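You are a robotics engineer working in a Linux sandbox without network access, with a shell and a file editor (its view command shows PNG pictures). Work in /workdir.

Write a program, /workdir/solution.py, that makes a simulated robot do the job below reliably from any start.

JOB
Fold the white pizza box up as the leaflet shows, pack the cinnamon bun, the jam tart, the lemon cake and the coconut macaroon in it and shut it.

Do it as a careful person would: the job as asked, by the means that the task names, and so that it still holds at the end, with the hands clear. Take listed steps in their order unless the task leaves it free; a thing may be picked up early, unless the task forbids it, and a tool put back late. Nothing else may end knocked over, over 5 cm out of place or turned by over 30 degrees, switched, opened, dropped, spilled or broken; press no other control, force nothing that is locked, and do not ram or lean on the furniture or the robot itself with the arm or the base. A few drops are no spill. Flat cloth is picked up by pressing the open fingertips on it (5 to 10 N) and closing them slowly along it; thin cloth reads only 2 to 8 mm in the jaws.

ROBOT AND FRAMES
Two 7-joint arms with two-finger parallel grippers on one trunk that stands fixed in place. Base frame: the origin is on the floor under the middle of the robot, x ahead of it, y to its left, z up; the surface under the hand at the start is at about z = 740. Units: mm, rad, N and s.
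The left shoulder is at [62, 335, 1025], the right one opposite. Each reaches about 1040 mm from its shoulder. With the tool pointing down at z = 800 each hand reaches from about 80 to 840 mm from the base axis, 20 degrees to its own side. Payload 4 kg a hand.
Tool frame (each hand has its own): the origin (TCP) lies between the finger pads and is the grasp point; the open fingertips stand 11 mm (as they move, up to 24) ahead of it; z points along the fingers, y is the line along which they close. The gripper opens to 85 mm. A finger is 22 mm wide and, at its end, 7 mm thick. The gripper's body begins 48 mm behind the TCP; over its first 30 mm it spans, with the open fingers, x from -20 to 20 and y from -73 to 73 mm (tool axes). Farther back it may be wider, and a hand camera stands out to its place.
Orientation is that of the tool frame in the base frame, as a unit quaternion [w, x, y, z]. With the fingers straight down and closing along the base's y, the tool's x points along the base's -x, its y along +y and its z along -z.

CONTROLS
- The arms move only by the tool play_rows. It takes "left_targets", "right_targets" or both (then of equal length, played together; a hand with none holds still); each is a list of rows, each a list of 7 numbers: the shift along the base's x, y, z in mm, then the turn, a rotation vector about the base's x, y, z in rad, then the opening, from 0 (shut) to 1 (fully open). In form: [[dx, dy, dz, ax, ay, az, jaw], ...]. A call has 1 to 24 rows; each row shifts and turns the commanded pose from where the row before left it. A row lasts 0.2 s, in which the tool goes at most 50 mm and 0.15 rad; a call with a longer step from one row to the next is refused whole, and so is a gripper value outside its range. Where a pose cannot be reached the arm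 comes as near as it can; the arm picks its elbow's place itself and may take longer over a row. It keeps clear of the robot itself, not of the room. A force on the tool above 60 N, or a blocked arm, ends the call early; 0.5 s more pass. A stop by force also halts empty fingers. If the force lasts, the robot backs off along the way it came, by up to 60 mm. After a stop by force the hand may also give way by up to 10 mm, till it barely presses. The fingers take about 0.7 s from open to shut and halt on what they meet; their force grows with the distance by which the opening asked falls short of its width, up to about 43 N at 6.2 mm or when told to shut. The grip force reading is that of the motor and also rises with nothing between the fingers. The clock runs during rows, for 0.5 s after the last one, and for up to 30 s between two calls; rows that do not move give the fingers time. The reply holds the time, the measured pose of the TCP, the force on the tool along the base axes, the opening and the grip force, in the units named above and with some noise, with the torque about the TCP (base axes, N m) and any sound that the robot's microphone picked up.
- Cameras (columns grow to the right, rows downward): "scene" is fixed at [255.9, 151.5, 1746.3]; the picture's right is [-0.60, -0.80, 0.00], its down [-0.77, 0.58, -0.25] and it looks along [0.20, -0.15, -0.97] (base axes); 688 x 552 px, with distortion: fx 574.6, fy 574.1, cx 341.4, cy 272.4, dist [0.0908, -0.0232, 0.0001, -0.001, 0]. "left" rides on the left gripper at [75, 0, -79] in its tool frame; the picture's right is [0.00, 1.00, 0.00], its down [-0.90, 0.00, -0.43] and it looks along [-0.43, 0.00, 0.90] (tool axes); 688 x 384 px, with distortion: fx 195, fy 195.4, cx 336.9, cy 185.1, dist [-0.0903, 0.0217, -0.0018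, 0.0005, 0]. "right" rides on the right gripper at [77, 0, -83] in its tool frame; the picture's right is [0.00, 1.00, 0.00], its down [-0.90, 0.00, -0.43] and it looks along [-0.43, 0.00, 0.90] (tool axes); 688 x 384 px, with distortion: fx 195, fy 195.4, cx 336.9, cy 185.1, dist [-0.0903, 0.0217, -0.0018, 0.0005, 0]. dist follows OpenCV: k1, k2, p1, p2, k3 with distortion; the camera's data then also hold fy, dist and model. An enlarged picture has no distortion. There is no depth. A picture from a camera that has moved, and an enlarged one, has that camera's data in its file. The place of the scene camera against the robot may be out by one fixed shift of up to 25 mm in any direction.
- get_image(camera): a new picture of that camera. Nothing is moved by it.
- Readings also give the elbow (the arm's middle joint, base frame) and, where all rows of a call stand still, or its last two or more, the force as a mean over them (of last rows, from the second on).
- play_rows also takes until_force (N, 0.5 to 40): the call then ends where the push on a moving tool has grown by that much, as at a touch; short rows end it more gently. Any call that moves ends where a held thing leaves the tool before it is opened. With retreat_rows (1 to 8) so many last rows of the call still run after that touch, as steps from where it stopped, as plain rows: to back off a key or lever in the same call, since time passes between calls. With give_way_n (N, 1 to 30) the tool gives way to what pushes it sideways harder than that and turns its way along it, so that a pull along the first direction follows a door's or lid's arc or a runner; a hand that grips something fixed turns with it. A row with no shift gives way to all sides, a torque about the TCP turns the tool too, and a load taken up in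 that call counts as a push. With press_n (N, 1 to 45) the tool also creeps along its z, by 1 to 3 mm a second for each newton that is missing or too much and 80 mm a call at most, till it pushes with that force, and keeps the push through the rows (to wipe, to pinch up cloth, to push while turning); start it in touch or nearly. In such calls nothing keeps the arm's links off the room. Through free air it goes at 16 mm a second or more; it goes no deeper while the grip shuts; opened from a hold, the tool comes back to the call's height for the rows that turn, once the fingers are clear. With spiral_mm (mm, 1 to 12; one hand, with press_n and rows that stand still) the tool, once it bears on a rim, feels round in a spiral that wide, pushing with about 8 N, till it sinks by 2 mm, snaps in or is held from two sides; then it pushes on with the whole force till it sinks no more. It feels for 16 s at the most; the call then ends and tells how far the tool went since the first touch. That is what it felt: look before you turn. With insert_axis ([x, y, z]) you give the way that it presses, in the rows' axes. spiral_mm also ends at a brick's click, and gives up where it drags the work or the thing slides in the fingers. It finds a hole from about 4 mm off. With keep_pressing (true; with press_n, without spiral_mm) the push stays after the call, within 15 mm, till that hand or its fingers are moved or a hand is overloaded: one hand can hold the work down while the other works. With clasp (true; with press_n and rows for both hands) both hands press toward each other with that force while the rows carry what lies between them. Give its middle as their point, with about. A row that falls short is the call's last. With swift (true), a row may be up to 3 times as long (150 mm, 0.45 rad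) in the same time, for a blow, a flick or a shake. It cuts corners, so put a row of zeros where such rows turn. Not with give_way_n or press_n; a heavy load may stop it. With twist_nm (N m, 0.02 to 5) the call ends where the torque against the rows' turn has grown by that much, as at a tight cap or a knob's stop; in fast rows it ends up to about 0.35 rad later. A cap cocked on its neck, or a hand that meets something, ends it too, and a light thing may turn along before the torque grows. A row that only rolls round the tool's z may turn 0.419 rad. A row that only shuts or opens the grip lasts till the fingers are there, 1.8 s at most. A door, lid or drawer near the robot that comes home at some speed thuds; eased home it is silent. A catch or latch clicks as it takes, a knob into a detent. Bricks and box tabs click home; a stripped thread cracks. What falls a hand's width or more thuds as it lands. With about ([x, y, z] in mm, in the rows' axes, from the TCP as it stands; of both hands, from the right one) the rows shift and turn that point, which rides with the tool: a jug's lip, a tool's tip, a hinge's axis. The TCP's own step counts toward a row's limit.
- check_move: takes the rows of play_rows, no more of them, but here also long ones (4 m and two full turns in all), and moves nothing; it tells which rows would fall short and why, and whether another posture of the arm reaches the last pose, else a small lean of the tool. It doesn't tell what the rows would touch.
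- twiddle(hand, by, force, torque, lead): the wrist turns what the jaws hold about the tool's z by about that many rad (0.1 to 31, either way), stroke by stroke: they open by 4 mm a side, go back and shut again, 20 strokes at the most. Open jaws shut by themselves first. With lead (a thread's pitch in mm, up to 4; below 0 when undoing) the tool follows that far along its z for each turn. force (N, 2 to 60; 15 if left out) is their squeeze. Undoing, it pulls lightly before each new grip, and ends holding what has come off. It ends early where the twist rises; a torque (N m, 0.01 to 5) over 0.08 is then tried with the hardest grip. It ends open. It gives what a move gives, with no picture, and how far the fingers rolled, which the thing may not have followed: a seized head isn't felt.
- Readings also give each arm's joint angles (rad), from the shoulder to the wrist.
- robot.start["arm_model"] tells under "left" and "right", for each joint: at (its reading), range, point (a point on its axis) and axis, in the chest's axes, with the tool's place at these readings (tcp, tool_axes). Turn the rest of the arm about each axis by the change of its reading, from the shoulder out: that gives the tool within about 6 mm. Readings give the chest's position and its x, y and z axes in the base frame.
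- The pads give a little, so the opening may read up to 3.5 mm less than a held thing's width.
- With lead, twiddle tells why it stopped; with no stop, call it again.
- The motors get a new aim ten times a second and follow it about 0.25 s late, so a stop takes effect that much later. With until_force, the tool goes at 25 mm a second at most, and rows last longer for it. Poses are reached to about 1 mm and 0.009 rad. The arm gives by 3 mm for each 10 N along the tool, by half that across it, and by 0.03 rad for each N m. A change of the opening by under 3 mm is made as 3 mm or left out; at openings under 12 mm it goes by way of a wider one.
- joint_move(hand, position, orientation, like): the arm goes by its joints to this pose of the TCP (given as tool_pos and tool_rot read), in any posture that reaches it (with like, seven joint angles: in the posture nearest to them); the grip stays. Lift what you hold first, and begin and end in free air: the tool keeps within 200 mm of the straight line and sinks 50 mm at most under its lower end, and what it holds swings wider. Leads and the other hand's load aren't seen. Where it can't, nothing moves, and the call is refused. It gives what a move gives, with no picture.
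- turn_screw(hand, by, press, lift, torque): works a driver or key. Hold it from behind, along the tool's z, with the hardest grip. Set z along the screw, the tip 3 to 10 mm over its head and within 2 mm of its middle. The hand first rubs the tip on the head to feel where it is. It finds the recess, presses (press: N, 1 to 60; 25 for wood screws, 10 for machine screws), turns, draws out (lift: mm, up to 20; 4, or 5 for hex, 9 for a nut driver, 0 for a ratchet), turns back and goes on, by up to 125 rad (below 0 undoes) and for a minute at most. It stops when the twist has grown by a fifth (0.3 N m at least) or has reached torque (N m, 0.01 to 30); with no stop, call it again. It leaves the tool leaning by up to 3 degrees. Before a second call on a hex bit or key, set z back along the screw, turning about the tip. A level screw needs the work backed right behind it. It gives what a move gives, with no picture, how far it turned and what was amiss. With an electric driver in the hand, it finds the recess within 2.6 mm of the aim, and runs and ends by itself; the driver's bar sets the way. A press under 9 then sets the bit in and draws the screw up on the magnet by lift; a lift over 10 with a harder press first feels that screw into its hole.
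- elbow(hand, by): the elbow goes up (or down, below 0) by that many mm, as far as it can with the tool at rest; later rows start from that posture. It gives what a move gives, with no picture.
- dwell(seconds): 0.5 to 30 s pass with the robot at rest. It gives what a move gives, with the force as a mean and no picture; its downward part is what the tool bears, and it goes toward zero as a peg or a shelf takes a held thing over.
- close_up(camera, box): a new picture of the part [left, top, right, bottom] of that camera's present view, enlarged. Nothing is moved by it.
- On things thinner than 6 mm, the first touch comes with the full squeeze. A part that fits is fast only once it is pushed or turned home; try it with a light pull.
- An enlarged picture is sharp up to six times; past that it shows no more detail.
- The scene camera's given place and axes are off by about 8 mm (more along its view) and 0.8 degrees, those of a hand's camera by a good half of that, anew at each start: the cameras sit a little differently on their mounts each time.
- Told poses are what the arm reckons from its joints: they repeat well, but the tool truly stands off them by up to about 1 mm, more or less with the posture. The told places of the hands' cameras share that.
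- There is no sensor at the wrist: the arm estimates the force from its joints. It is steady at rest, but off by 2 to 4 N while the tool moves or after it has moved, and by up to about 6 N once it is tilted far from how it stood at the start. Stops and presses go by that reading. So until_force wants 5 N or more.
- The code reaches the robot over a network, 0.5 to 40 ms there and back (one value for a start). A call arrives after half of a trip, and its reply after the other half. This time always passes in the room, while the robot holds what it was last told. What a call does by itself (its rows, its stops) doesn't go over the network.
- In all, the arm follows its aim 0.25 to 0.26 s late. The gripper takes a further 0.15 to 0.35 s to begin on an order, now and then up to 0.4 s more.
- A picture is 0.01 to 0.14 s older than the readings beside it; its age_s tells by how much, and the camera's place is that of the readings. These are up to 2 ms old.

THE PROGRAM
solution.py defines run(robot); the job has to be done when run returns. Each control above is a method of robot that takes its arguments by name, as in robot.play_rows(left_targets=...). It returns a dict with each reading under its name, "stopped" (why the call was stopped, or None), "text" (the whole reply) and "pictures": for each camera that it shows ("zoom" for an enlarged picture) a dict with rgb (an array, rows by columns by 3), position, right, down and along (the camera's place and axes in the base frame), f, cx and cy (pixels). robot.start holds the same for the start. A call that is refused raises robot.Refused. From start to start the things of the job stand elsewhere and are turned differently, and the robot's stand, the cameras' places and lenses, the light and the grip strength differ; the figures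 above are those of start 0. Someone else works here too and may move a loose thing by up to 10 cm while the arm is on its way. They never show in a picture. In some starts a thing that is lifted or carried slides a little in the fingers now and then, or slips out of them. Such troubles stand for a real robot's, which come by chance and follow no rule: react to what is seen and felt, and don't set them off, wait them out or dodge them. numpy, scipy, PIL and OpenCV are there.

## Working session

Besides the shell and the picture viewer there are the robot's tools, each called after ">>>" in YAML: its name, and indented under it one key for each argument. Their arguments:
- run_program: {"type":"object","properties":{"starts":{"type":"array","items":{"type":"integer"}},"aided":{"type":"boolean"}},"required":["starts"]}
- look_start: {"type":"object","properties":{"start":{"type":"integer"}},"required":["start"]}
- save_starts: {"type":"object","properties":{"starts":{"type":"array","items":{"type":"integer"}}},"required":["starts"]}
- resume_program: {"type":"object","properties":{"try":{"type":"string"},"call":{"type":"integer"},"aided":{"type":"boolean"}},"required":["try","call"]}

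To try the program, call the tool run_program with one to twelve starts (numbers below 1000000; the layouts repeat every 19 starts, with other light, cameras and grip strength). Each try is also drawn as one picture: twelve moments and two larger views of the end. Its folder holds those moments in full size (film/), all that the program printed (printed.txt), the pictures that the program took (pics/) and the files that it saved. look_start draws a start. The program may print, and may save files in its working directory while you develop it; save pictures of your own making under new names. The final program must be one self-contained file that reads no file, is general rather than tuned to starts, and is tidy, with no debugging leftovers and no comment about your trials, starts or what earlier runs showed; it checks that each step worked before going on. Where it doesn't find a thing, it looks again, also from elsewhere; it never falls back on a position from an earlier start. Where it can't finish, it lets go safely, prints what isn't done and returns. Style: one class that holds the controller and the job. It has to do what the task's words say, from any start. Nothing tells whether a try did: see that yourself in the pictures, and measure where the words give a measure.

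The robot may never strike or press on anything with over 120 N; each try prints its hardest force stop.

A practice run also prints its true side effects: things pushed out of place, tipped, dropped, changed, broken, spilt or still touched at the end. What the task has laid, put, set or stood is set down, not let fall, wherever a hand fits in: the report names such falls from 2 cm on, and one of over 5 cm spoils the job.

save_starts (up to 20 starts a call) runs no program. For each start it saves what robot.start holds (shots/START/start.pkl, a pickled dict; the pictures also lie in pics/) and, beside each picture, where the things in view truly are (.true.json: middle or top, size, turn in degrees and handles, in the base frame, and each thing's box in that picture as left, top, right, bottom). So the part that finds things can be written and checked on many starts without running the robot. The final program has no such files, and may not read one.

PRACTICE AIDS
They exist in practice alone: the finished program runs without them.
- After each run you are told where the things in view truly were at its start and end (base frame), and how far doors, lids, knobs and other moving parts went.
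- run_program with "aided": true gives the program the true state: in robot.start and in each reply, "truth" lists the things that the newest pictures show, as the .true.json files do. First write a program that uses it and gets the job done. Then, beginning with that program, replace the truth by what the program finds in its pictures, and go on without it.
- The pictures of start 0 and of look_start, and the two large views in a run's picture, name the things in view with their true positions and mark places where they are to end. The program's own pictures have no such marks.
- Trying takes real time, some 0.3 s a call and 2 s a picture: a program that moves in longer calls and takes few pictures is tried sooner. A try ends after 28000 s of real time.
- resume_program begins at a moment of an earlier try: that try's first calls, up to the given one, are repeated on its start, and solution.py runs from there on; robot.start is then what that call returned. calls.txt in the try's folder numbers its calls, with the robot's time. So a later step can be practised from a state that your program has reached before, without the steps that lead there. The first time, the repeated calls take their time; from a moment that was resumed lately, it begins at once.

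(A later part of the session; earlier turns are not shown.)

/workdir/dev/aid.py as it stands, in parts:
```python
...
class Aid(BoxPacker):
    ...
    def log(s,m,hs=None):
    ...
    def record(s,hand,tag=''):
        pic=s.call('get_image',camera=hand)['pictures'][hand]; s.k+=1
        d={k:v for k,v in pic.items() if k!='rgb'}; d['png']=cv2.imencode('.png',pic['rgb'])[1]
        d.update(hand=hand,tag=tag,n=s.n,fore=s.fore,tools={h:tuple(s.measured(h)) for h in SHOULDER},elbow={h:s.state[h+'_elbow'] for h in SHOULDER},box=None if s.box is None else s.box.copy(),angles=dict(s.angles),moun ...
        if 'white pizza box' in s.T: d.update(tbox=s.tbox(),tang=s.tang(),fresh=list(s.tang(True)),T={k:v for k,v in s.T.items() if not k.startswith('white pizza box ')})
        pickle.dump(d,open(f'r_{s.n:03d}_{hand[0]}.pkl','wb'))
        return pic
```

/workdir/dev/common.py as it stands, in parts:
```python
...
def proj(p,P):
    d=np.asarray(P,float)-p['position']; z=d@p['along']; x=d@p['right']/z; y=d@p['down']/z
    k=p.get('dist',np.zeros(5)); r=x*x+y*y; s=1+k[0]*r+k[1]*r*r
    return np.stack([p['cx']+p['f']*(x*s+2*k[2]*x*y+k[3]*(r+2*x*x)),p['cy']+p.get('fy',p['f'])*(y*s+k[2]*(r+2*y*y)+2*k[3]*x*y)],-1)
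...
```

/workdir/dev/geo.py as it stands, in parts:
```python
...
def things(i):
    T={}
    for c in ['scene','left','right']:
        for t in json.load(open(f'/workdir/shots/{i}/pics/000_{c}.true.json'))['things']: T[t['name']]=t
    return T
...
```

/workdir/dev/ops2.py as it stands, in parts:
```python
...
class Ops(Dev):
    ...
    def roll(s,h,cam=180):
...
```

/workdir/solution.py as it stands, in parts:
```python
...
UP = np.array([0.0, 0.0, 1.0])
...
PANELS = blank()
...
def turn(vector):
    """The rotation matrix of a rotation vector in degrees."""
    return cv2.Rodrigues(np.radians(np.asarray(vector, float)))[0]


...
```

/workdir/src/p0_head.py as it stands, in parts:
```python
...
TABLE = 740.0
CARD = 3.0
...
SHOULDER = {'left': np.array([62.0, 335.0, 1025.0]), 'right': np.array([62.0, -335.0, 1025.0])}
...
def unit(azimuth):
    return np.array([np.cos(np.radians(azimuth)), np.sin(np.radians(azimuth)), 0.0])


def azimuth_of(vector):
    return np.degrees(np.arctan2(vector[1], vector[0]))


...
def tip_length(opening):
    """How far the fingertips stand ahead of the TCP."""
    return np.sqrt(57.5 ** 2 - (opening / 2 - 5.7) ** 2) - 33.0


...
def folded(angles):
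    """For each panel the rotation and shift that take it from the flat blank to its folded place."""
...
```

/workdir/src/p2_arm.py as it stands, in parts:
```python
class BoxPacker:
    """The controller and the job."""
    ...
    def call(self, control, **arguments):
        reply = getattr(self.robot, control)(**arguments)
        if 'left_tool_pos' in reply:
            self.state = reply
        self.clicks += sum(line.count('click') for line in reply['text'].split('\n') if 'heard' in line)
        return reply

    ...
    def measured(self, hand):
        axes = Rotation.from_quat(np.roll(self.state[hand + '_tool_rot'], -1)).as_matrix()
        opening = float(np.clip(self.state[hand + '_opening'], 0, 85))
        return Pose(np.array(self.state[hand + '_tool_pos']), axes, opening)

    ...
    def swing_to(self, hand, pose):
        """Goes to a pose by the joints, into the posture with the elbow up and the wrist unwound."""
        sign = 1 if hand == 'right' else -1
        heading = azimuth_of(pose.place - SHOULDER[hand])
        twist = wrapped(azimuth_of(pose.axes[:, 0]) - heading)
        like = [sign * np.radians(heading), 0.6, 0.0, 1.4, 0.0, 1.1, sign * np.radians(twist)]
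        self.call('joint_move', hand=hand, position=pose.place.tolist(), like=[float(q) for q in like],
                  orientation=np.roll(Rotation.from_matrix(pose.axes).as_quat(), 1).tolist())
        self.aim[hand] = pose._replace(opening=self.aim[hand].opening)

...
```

```bash
cd /workdir && cat > dev/rec.py <<'EOF'
import glob,pickle,cv2,numpy as np,sys,time
np.set_printoptions(precision=2,suppress=True,linewidth=200)
def load(run,tag=None,hand=None):
    out=[]
    for f in sorted(glob.glob(f'/workdir/runs/{run}/r_*.pkl')):
        d=pickle.load(open(f,'rb'))
        if tag and not d['tag'].startswith(tag): continue
        if hand and d['hand']!=hand: continue
        d['rgb']=cv2.imdecode(d['png'],1); d['run']=f.split('/')[-2]; out.append(d)
    return out
def tile(ims,c,name='s',W=None,labels=None):
    W=W or min(ims[0].shape[1],1900//c); H=int(W*max(i.shape[0]/i.shape[1] for i in ims)); o=[]
    for j,im in enumerate(ims):
        if im.ndim==2: im=np.dstack([im]*3)
        k=min(W/im.shape[1],H/im.shape[0]); im=cv2.resize(np.ascontiguousarray(im[:,:,::-1]).astype(np.uint8),None,fx=k,fy=k,interpolation=cv2.INTER_AREA)[:H,:W]
        z=np.zeros((H,W,3),np.uint8); z[:im.shape[0],:im.shape[1]]=im
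        if labels: cv2.putText(z,str(labels[j]),(4,H-6),0,.5,(0,255,255),1)
        o.append(z)
    while len(o)%c: o.append(o[0]*0)
    cv2.imwrite(f'/workdir/pics/{name}.png',np.vstack([np.hstack(o[i:i+c]) for i in range(0,len(o),c)]))
EOF
cd dev && python3 -c "
from rec import *
R=[]
for s in (8,16,3): r=load(f'033_start{s}'); R+=[r[i] for i in (0,1,2,3,4,5,6,8)]
tile([r['rgb'] for r in R],4,labels=[(r['run'][4:],r['hand'],r['tag']) for r in R])"
```

```text
(no output)
```

View /workdir/pics/s.png

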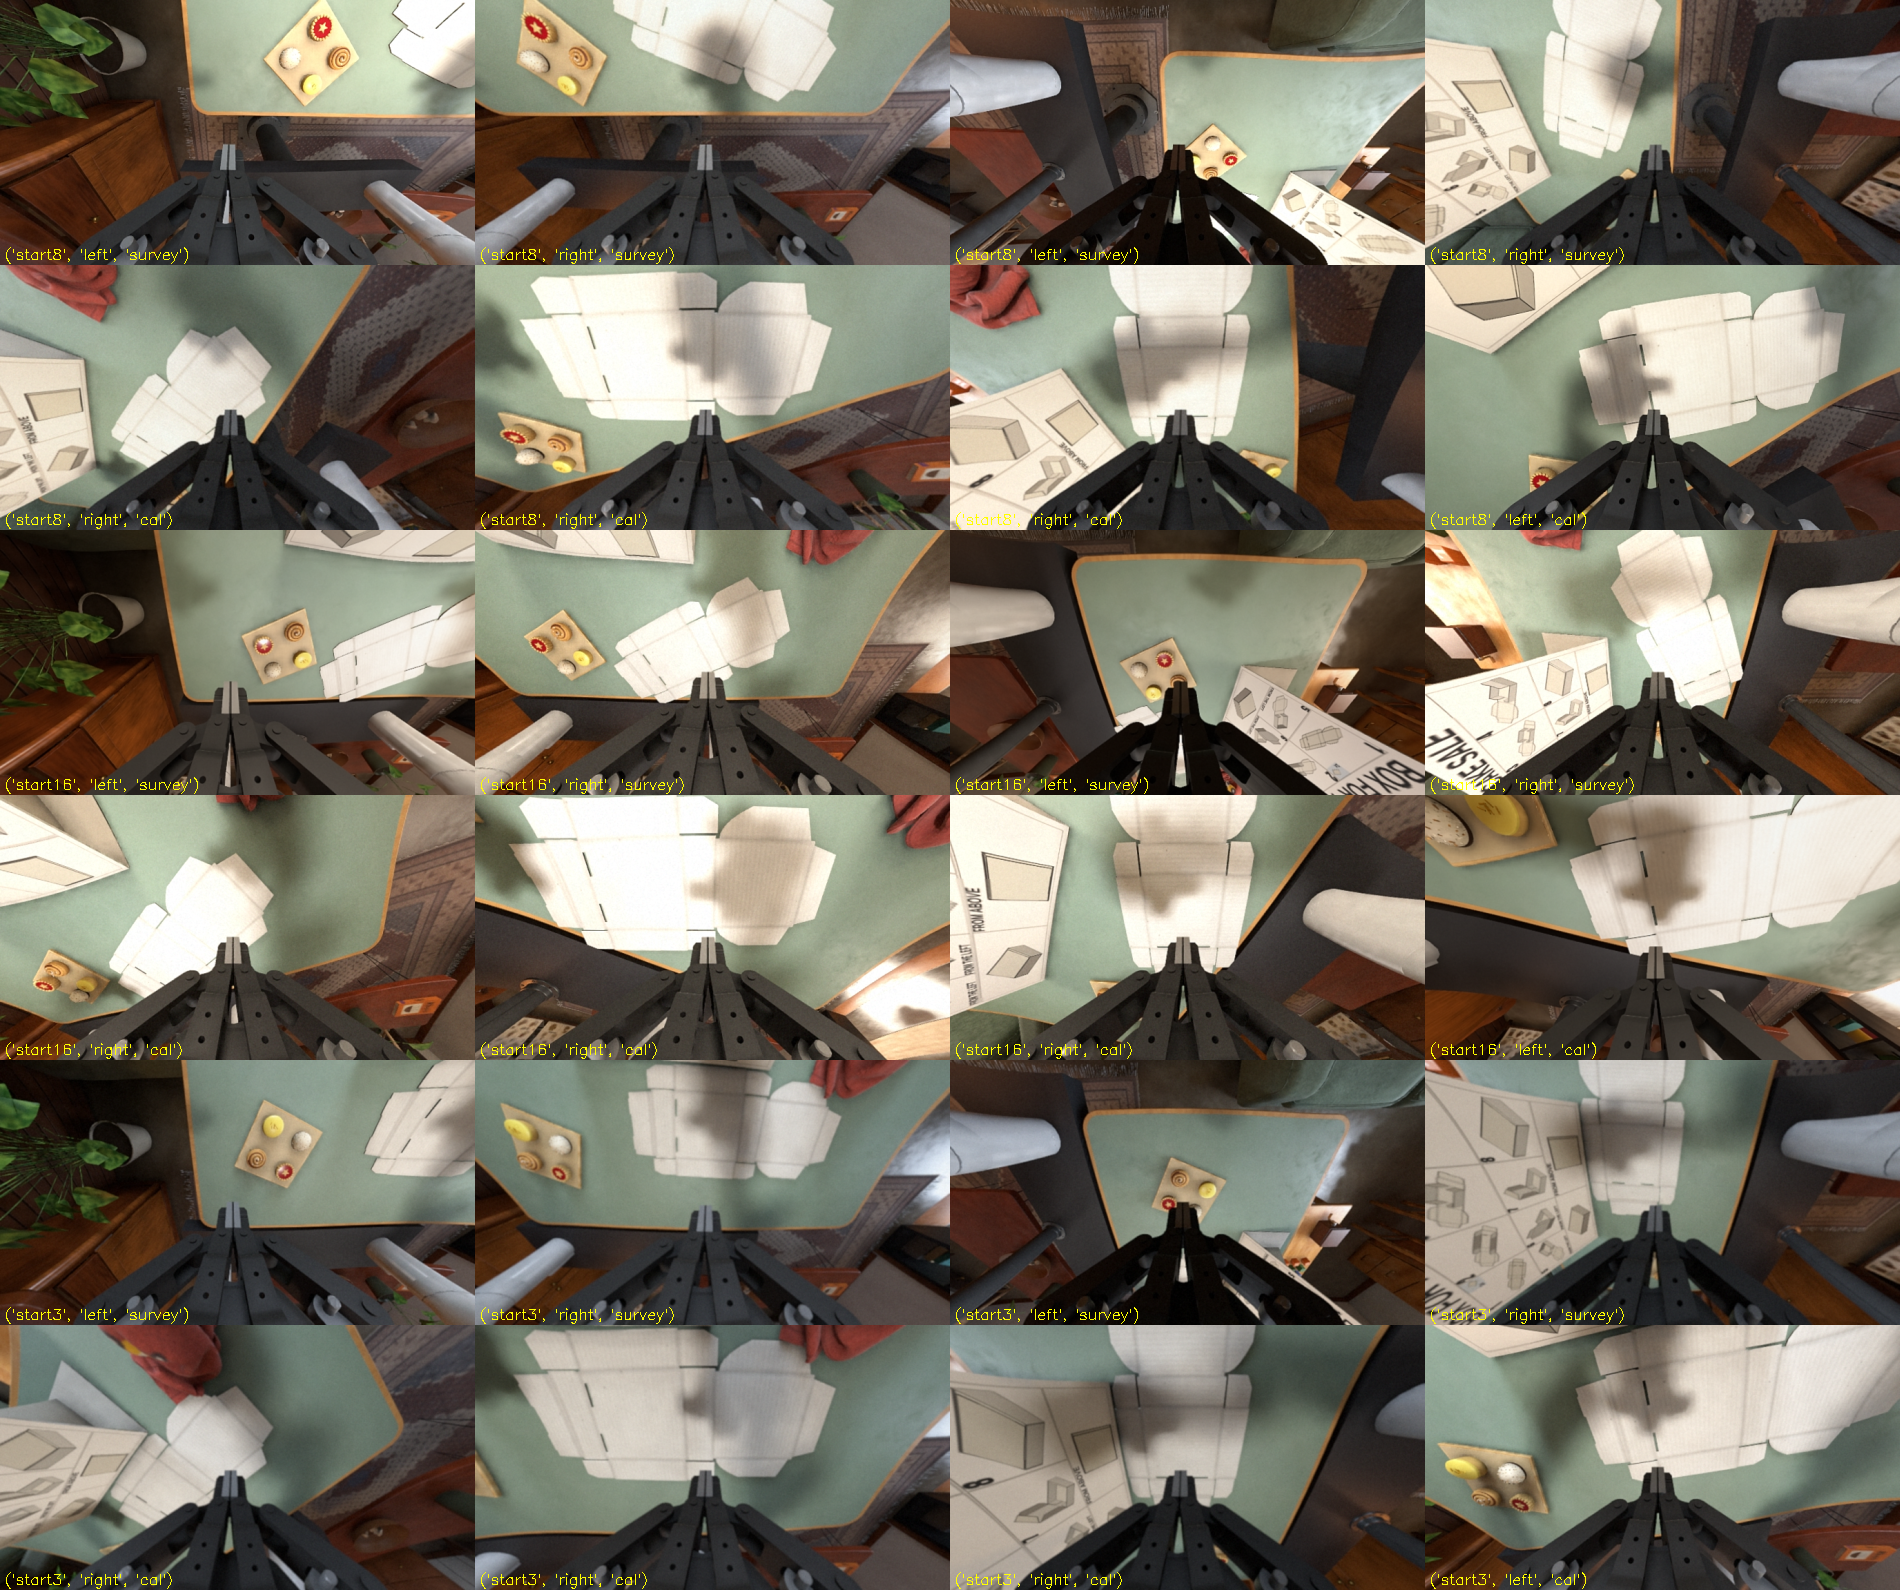

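```bash
cd /workdir/dev && python3 -c "
from rec import *
sys.path.insert(0,'..')
from solution import *
from common import proj
for s in (3,4,7,8,15,16,17,18):
  for r in [load(f'033_start{s}')[i] for i in (5,8)]:
    im=cv2.GaussianBlur(r['rgb'].astype(np.float32),(0,0),1); g=(im[...,1]-im[...,0])/(im[...,1]+im[...,0]+10); g2=(im[...,1]-im[...,2])/(im[...,1]+im[...,2]+10)
    m=np.zeros(g.shape,np.uint8); b=r['tbox']
    for p in PANELS.values():
        P=np.c_[p.outline,np.full(len(p.outline),3)]@turn(b[2]*UP).T+[b[0],b[1],740]; cv2.fillPoly(m,[proj(r,P).astype(np.int32)],1)
    i=cv2.erode(m,np.ones((15,15)))>0; o=(cv2.dilate(m,np.ones((41,41)))>0)&(cv2.dilate(m,np.ones((21,21)))==0); i[200:]=o[200:]=0
    q=lambda a:(np.percentile(a,(5,50,95))*100).round(1)
    print(s,r['hand'][0],'GR card',q(g[i]),'table',q(g[o]),'GB card',q(g2[i]),'table',q(g2[o]),np.median(im[i],0).round(),np.median(im[o],0).round())
R=[load(f'033_start{s}')[i] for s,i in((16,5),(3,5),(4,8),(18,8))]
tile([cv2.resize(r['rgb'][20:140,c:c+200],None,fx=4,fy=4,interpolation=cv2.INTER_NEAREST) for r,c in zip(R,(30,30,190,330))],2)"
```

```text
3 r GR card [-2.6 -1.8 -0.1] table [-33.    5.4   8. ] GB card [0.  2.7 3.4] table [ 2.6  6.3 10.2] [192. 184. 173.] [101. 109.  98.]
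3 l GR card [-5.5 -2.2 -1.1] table [-7.   4.   6.8] GB card [1.4 2.9 5.8] table [ 4.1  7.7 11.3] [223. 213. 201.] [84. 94. 85.]
4 r GR card [-2.6 -2.  -0.4] table [3.1 5.4 6.4] GB card [2.  4.2 4.8] table [ 6.   7.8 10.3] [206. 197. 180.] [114. 129. 111.]
4 l GR card [0.2 2.1 2.9] table [7.  8.9 9.8] GB card [1.7 2.9 4.6] table [2.9 7.6 9.5] [223. 234. 221.] [111. 135. 119.]
7 r GR card [-3.8 -0.7 -0.2] table [-12.4   5.9   7.1] GB card [2.3 3.  6.6] table [ 6.5  7.6 12.1] [225. 222. 209.] [123. 139. 118.]
7 l GR card [-8.3 -4.1 -2.2] table [-0.8  2.   2.6] GB card [4.3 5.1 9.6] table [ 8.7  9.9 13.8] [249. 229. 206.] [123. 129. 105.]
8 r GR card [-3.1 -1.3  0.1] table [3.1 4.  5.8] GB card [0.7 2.6 4.2] table [6.  6.9 9.5] [249. 240. 225.] [150. 163. 142.]
8 l GR card [-4.5 -1.8 -1.1] table [3.2 4.  5.2] GB card [2.8 3.7 5.4] table [4.8 7.3 9.1] [239. 230. 214.] [159. 173. 148.]
15 r GR card [-6.9 -3.9 -1.1] table [-38.2   0.6   2.4] GB card [4.7 5.3 9.3] table [ 7.4 11.1 16.4] [247. 227. 204.] [125. 120.  96.]
15 l GR card [-7.9 -2.1 -1.1] table [-33.    2.7   4.3] GB card [ 3.   3.9 10.6] table [ 7.3  8.6 12.6] [237. 227. 209.] [139. 148. 124.]
16 r GR card [-5.5 -0.2  0.1] table [-5.5  3.3  4. ] GB card [-0.1  2.1  7.5] table [ 6.7  7.7 15.9] [253. 253. 243.] [164. 176. 149.]
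16 l GR card [-8.4 -1.7 -0.5] table [-0.9  2.3  3.8] GB card [ 1.4  2.5 10.4] table [ 6.4  7.1 15.2] [239. 231. 219.] [148. 157. 136.]
17 r GR card [-6.4 -2.7 -0.4] table [-10.7   4.3   4.8] GB card [2.4 3.2 6.7] table [5.9 6.9 8.2] [237. 224. 210.] [152. 166. 144.]
17 l GR card [-8.6 -4.1 -3.5] table [-17.3   0.4   2.6] GB card [3.9 4.5 8.3] table [ 5.1 10.1 14.6] [233. 214. 195.] [66. 66. 52.]
18 l GR card [-11.9  -3.3   0.1] table [-5.7 -1.7 -0.9] GB card [ 2.6  5.9 13.8] table [ 5.8 10.8 14.3] [253. 237. 211.] [184. 179. 142.]
18 r GR card [-5.8 -0.1  0.1] table [-21.3   3.1   4.3] GB card [-0.   2.8  9.6] table [ 7.2 10.7 29.9] [254. 253. 239.] [136. 144. 112.]
```

View /workdir/pics/s.png

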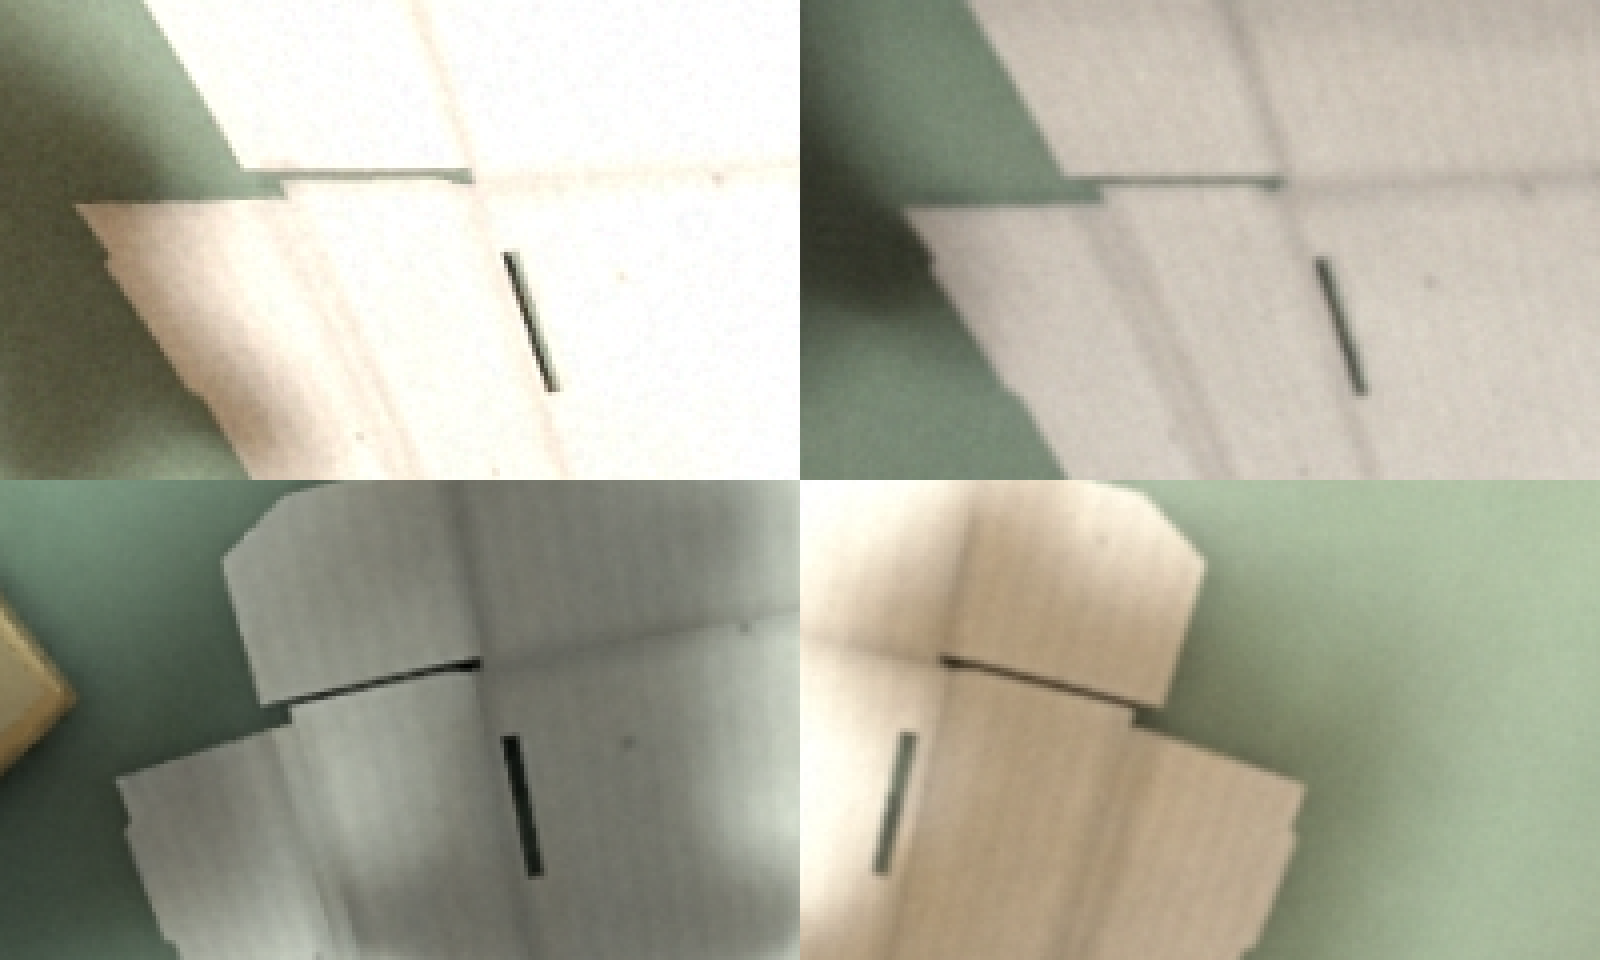

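```bash
cd /workdir && cat > src/p1_model.py <<'EOF'
def inside(outline, points):
    """Which of the plane's points lie in the polygon."""
    x, y = points[..., 0], points[..., 1]
    odd = np.zeros(x.shape, bool)
    for (x0, y0), (x1, y1) in zip(outline, outline[1:] + outline[:1]):
        if y0 != y1:
            odd ^= ((y0 > y) != (y1 > y)) & (x < x0 + (y - y0) * (x1 - x0) / (y1 - y0))
    return odd


def cut_edges():
    """Spots along the blank's cut edges: the number of their panel, their place and their outward direction."""
    spots = []
    for number, panel in enumerate(PANELS.values()):
        corners = np.array(panel.outline, float)
        for start, end in zip(corners, np.roll(corners, -1, 0)):
            count = int(np.linalg.norm(end - start) / 4)
            out = unit(azimuth_of(end - start) - 90)
            for part in (np.arange(count) + 0.5) / max(count, 1):
                place = np.append(start + (end - start) * part, CARD / 2)
                if not any(inside(other.outline, place + 4.5 * out) for other in PANELS.values()):
                    spots.append((number, place, out))
    return [np.array(column) for column in zip(*spots)]


EDGE_PANEL, EDGE_PLACE, EDGE_OUT = cut_edges()


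def sample(image, pixels):
    """The image's values at pixel places (column, row), blended between pixels."""
    flat = np.ascontiguousarray(pixels, np.float32).reshape(len(pixels), -1, 2)
    values = cv2.remap(image, flat, None, cv2.INTER_LINEAR, borderMode=cv2.BORDER_REPLICATE)
    return values.reshape(pixels.shape[:-1] + image.shape[2:])


def level_grid(low, high, pitch, height):
    """Points of the base frame on a level plane, indexed by x and y."""
    x, y = np.meshgrid(np.arange(low[0], high[0], pitch), np.arange(low[1], high[1], pitch), indexing='ij')
    return np.stack([x, y, np.full(x.shape, TABLE + height)], -1)


EOF
cat > src/p3_eye.py <<'EOF'
    # ---------------------------------------------------------------- cameras

    def picture(self, hand):
        return self.view_of(hand, self.call('get_image', camera=hand)['pictures'][hand],
                            {each: self.measured(each) for each in SHOULDER})

    @staticmethod
    def view_of(hand, picture, tools):
        """A picture with what is needed to measure in it; balls stand for the hands that hide things."""
        balls = []
        for each, (place, axes, opening) in tools.items():
            half, tip = opening / 2, tip_length(opening)
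            finger = ((half + 4, 6, 14), (half + 8, 26, 16), (half + 17, 49, 20), (half / 2 + 12, 70, 24),
                      (half / 2 + 38, 70, 22), (52, 89, 20))
            own = [(0, side * y, tip - back, radius) for y, back, radius in finger for side in (1, -1)]
            if each != hand:
                own += [(0, 0, z, 54) for z in range(-90, -340, -40)] + [(80, 0, -100, 32)]
            balls += [(place + axes @ ball[:3], ball[3]) for ball in own]
        rgb = picture['rgb'].astype(np.float32)
        return dict(picture, hand=hand, balls=balls, rgb=rgb, red=cv2.GaussianBlur(rgb[..., 0], (0, 0), 0.7),
                    frame=np.column_stack([picture[axis] for axis in ('right', 'down', 'along')]))

    def camera(self, view):
        """Place and axes of a view's camera, corrected for how it sits on its mount."""
        mount = self.mount[view['hand']]
        return view['position'] + view['frame'] @ mount[:3], view['frame'] @ turn(mount[3:])

    def project(self, view, points):
        place, frame = self.camera(view)
        seen = (points - place) @ frame
        depth = np.maximum(seen[..., 2], 0.3 * np.linalg.norm(seen, axis=-1))
        x, y = seen[..., 0] / depth, seen[..., 1] / depth
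        k1, k2, p1, p2, k3 = view['dist']
        r2 = x * x + y * y
        scale = 1 + r2 * (k1 + r2 * (k2 + r2 * k3))
        return np.stack([view['cx'] + view['f'] * (x * scale + 2 * p1 * x * y + p2 * (r2 + 2 * x * x)),
                         view['cy'] + view['fy'] * (y * scale + 2 * p2 * x * y + p1 * (r2 + 2 * y * y))], -1)

    def in_sight(self, view, points):
        """Which points lie in the picture and are hidden by neither hand."""
        place, frame = self.camera(view)
        pixels = self.project(view, points)
        distance = np.linalg.norm(points - place, axis=-1)
        ray = (points - place) / distance[..., None]
        shown = (ray @ frame[:, 2] > 0.35) & (pixels > 4).all(-1)
        shown &= (pixels < np.array(view['red'].shape[::-1]) - 5).all(-1)
        for middle, radius in view['balls']:
            along = ray @ (middle - place)
            shown &= (along < 0) | (along > distance) | (np.sum((middle - place) ** 2) - along ** 2 > radius ** 2)
        return shown

    def panel_places(self):
        """Rotations and shifts that take the panels from the flat blank to the base frame."""
        rotations, shifts = map(np.array, zip(*folded(self.angles).values()))
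        return self.axes @ rotations, self.origin + shifts @ self.axes.T

    def edges(self, view):
        """The cut edges' spots on the face turned to the camera, their outward directions and the faces' normals."""
        rotations, shifts = (part[EDGE_PANEL] for part in self.panel_places())
        points = np.einsum('nij,nj->ni', rotations, EDGE_PLACE) + shifts
        normals = rotations[:, :, 2]
        normals = normals * np.sign(np.sum(normals * (view['position'] - points), -1, keepdims=True))
        return points + normals * CARD / 2, np.einsum('nij,nj->ni', rotations, EDGE_OUT), normals

    def edges_shown(self, view):
        """The edge spots that a view should show: their numbers, pixels and outward directions in the picture."""
        points, outs, normals = self.edges(view)
        eye = self.camera(view)[0]
        shown = self.in_sight(view, points)
        for number, (panel, rotation, shift) in enumerate(zip(PANELS.values(), *self.panel_places())):
            start = (points - shift) @ rotation - UP * CARD / 2
            end = (eye - shift) @ rotation - UP * CARD / 2
            part = start[:, 2] / (start[:, 2] - end[2] + 1e-9)
            crossing = inside(panel.outline, start + (end - start) * part[:, None])
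            shown &= ~(crossing & (part > 0) & (part < 1) & (EDGE_PANEL != number))
        pixels = self.project(view, points)
        across = (self.project(view, points + np.cross(normals, outs)) - pixels)[:, ::-1] * [1, -1]
        across /= np.linalg.norm(across, axis=1, keepdims=True) + 1e-9
        breadth = np.sum((pixels - self.project(view, points - 30 * outs)) * across, 1)
        numbers = np.flatnonzero(shown & (abs(breadth) > 3))
        return numbers, pixels[numbers], (across * np.sign(breadth)[:, None])[numbers]

    @staticmethod
    def steps(view, pixels, across, span):
        """Offsets across each edge, and by what share of its brightness the picture darkens at each."""
        offsets = np.arange(-span - 1, span + 1.1, 0.5)
        line = pixels[:, None] + offsets[:, None] * across[:, None]
        along = across[:, None, ::-1] * [1, -1]
        profile = sum(sample(view['red'], line + aside * along) for aside in (-1.5, 0, 1.5)) / 3
        light = ndimage.maximum_filter1d(profile, 15, axis=1)[:, 2:-2]
        return offsets[2:-2], (profile[:, :-4] - profile[:, 4:]) / (light + 20)

    def match(self, view, span):
        """Looks for each shown edge spot within span pixels: numbers, pixels found, directions and weights."""
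        numbers, pixels, across = self.edges_shown(view)
        if not len(numbers):
            return numbers, pixels, across, np.zeros(0)
        offsets, fall = self.steps(view, pixels, across, span)
        best = np.argmax(fall * (1 - 0.4 * (offsets / span) ** 2), 1).clip(1, len(offsets) - 2)
        around = (best[:, None] + np.arange(-3, 4)).clip(0, len(offsets) - 1)
        peak = np.take_along_axis(fall, around, 1)
        share = np.maximum(peak - 0.6 * peak.max(1, keepdims=True), 1e-9)
        offset = np.sum(share * offsets[around], 1) / share.sum(1)
        weight = np.clip(peak[:, 3] / 0.06 - 1, 0, 1) * (abs(offset) < span - 0.6)
        return numbers, pixels + offset[:, None] * across, across, weight

    def fit(self, views, creases=(), mounts=False, spans=(10, 6, 4, 3)):
        """Fits the box's place, the named creases and maybe the camera mounts to the edges in the views.

        Returns for each view the share of the edges that it should show and that lie where they should.
        """
        hands = list(SHOULDER) if mounts else []
        first = np.concatenate([self.box, [self.angles[name] for name in creases], *[self.mount[h] for h in hands]])
        leeway = np.array([10, 10, 4] + [10] * len(creases) + ([4] * 3 + [0.6] * 3) * len(hands))

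        def take(values):
            self.box = values[:3].copy()
            self.angles.update(zip(creases, values[3:]))
            self.mount.update(zip(hands, values[3 + len(creases):].reshape(-1, 6).copy()))

        def misses(values):
            take(values)
            return [np.sum((self.project(view, self.edges(view)[0][numbers]) - found) * across, 1)
                    for view, (numbers, found, across, _) in zip(views, matches)]

        values = first.copy()
        for span in spans:
            matches = [self.match(view, span) for view in views]
            weight = np.concatenate([match[3] for match in matches])
            miss = np.concatenate(misses(values))
            slopes = np.column_stack([(np.concatenate(misses(values + nudge)) - miss) / 0.05
                                      for nudge in 0.05 * np.eye(len(values))])
            change = np.zeros(len(values))
            for width in np.geomspace(span, 0.7, 8):
                trust = weight / (1 + ((miss + slopes @ change) / width) ** 2) ** 2
                change = np.linalg.solve((slopes.T * trust) @ slopes + np.diag(leeway ** -2.0),
                                         (first - values) / leeway ** 2 - (slopes.T * trust) @ miss)
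            values = values + change
            take(values)
        return [np.sum((abs(miss) < 1.5) * match[3]) / max(len(miss), 30)
                for miss, match in zip(misses(values), matches)]

    def search(self, views, low, high, yaws):
        """Sets the box where, between two corners of the table, the views show the most of its level edges."""
        rotations, shifts = (np.array(part)[EDGE_PANEL] for part in zip(*folded(self.angles).values()))
        mirror = [np.sign(np.linalg.det(self.axes)), 1, 1]
        points = (np.einsum('nij,nj->ni', rotations, EDGE_PLACE) + shifts) * mirror
        outs = np.einsum('nij,nj->ni', rotations, EDGE_OUT) * mirror
        flat = np.flatnonzero(points[:, 2] < 6)[::2]
        grid = level_grid(np.subtract(low, 340), np.add(high, 340), 2, CARD)
        field, count = 0, 0
        for view in views:
            shown = self.in_sight(view, grid[::2, ::2])
            shade = cv2.GaussianBlur(np.log(sample(view['red'], self.project(view, grid)) + 20), (0, 0), 1)
            rise = np.stack(np.gradient(shade), -1)
            size = np.linalg.norm(rise, axis=-1, keepdims=True) + 1e-9
            rise = cv2.GaussianBlur(rise / size * np.clip(size / 0.04 - 0.6, 0, 1), (0, 0), 1.5)
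            field, count = field + rise[::2, ::2] * shown[..., None], count + shown[..., None]
        field = np.moveaxis(field / np.maximum(count, 1), -1, 0).astype(np.float32).copy()
        rows, columns = (np.subtract(high, low) // 4).astype(int)
        best = -np.inf
        for yaw in yaws:
            rotation = turn(yaw * UP)
            score = np.zeros((rows, columns), np.float32)
            cells = np.round((points[flat] @ rotation.T + 340) / 4).astype(int)
            for (i, j, _), (x, y, _) in zip(cells, (outs[flat] @ rotation.T).tolist()):
                score -= x * field[0, i:i + rows, j:j + columns] + y * field[1, i:i + rows, j:j + columns]
            if score.max() > best:
                best = score.max()
                self.box = np.array([*(low + 4.0 * np.array(np.unravel_index(score.argmax(), score.shape))), yaw])
        return best / len(flat)

    def chart(self, views):
        """Maps how far each spot of the table is from its edge and from all things but the box."""
        grid = level_grid(CHART_LOW, CHART_HIGH, CHART_PITCH, 0)
        covered = np.any([inside(panel.outline, (grid - self.origin) @ self.axes) for panel in PANELS.values()], 0)
        bare = np.zeros(covered.shape, bool)
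        for view in views:
            ray = view['position'] - grid
            shown = self.in_sight(view, grid) & (ray[..., 2] > 0.45 * np.linalg.norm(ray, axis=-1))
            card = shown & ndimage.binary_erosion(covered, iterations=3)
            if card.sum() > 100:
                colour = np.log(sample(cv2.GaussianBlur(view['rgb'], (0, 0), 1.2), self.project(view, grid)) + 5)
                red, green, blue = np.moveaxis(colour - np.median(colour[card], 0), -1, 0)
                bare |= shown & (2 * green - red - blue > 0.09) & (green - red > 0.01) & (green > -1.2)
        bare = ndimage.binary_closing(ndimage.binary_opening(bare, iterations=2), iterations=2)
        labels = ndimage.label(bare)[0]
        around = ndimage.binary_dilation(covered, iterations=4)
        bare = np.isin(labels, np.flatnonzero(np.bincount(labels[around & bare]) > 40))
        table = np.zeros(bare.shape, np.uint8)
        cv2.fillConvexPoly(table, cv2.convexHull(np.argwhere(bare)[:, ::-1].astype(np.int32)), 1)
        free = ndimage.binary_closing(bare | covered, iterations=3) & (table > 0)
        self.room = CHART_PITCH * (ndimage.distance_transform_edt(free) - ndimage.distance_transform_edt(~free))

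EOF
sed -i "s/^NEAR, BACK, FAR, FRONT = .*/&\nCHART_LOW, CHART_HIGH, CHART_PITCH = (100, -900), (1000, 800), 4/" src/p0_head.py
cat src/p[0-3]*.py > dev/sol.py
cat > dev/t1.py <<'EOF'
from rec import *
from sol import *
def fake(r):
    s=BoxPacker.__new__(BoxPacker); s.mount={h:np.zeros(6) for h in SHOULDER}; s.fore=r['fore']; s.aft='left' if s.fore=='right' else 'right'
    s.angles={n:0. for n,p in PANELS.items() if p.parent}; s.box=np.array([450.,-150,180]); return s
def V(r): return BoxPacker.view_of(r['hand'],r,r['tools'])
if __name__=='__main__':
  ims=[]
  for st in (3,4,7,8,15,16,17,18):
    R=load(f'033_start{st}'); s=fake(R[-1]); W=[V(r) for r in R]; t=time.time()
    sc=s.search(W[:4],(250,-450),(730,250),np.arange(0,360,2.5)); b0=s.box.copy(); t1=time.time()-t
    q=s.fit(W[4:],mounts=True,spans=(14,10,6,4,3,3))
    print(st,round(sc,2),b0-R[-1]['tbox'],s.box-R[-1]['tbox'],np.array(q),s.mount['left'],s.mount['right'],round(t1,1),round(time.time()-t,1))
    b=s.box.copy(); o=[]
    for w in W[4:]:
        s.box=b.copy(); s.fit([w]); o.append(s.box-b)
    print('    ',abs(np.array(o)).max(0)); s.box=b
    s.chart(W); ims.append(np.clip(np.where(s.room>0,100+s.room,0),0,255)[::-1,::-1])
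  tile(ims,4)
EOF
cd dev && python3 t1.py
```

```text
3 0.5 [-4.7  -0.33  0.66] [ 0.7  -0.34 -0.06] [0.91 0.94 0.97 0.94 0.83 0.98] [ 0.26 -0.49 -2.76 -0.62  0.39 -0.27] [ 2.08 -2.48 -1.9  -0.19 -0.42 -0.5 ] 1.5 2.1
     [0.63 0.4  0.11]
4 0.6 [-4.32  0.11 -0.24] [-0.39  0.47 -0.01] [0.97 0.98 0.98 0.98 1.   0.98] [ 0.48 -0.33 -1.63  0.24 -0.04 -0.25] [-0.46 -0.98 -5.95  0.22 -0.39 -0.31] 1.6 2.0
     [0.28 0.81 0.1 ]
7 0.52 [-2.59 -3.67  1.24] [-0.13  0.83 -0.03] [0.98 0.99 0.84 0.97 0.99 0.98] [-1.68 -7.98 -4.22 -0.24  0.09 -0.02] [-2.68  1.35  2.24 -0.25  0.19 -0.34] 1.6 2.3
     [1.11 1.62 0.18]
8 0.49 [-1.43  2.24 -0.84] [-0.17 -0.34  0.12] [0.98 0.98 0.99 0.98 0.99 0.99] [ 3.38 -1.73 -4.3  -0.19  0.02 -0.64] [ 1.67 -1.82 -6.85 -0.37 -0.11  0.02] 1.6 2.2
     [0.1  0.19 0.08]
15 0.4 [-0.74  8.09  0.17] [ 0.44 -1.23 -0.05] [0.9  0.96 0.99 0.92 0.92 0.95] [-0.83  0.51  2.49 -0.14 -1.07 -0.02] [-0.49 -5.51 -7.46  0.01  0.27  0.18] 1.5 2.1
     [1.   2.63 0.14]
16 0.51 [-5.85 -3.36  1.7 ] [-0.43 -0.22  0.03] [0.99 0.96 0.97 0.97 0.99 0.97] [ 0.95 -6.09  9.19 -0.27  0.45  0.06] [-1.33  2.67  2.17  0.08  0.1   0.04] 1.5 1.9
     [0.18 0.53 0.1 ]
17 0.47 [-0.26 -1.91 -0.35] [-0.31  0.29 -0.03] [0.96 0.98 0.98 0.98 0.97 0.99] [ 0.66 -1.58  5.23 -0.23  0.17 -0.39] [ 5.33  2.59 -5.8  -0.27  0.26 -0.01] 1.0 1.4
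     [0.47 0.31 0.18]
18 0.35 [ 0.02  3.97 -1.17] [-0.43 -0.38 -0.01] [0.9  0.95 0.93 0.97 0.95 0.96] [ 1.47 -2.42 12.31 -0.03 -0.37 -0.33] [ 0.25 -0.18  0.26  0.03  0.49 -0.36] 1.1 1.5
     [0.26 0.54 0.12]
```

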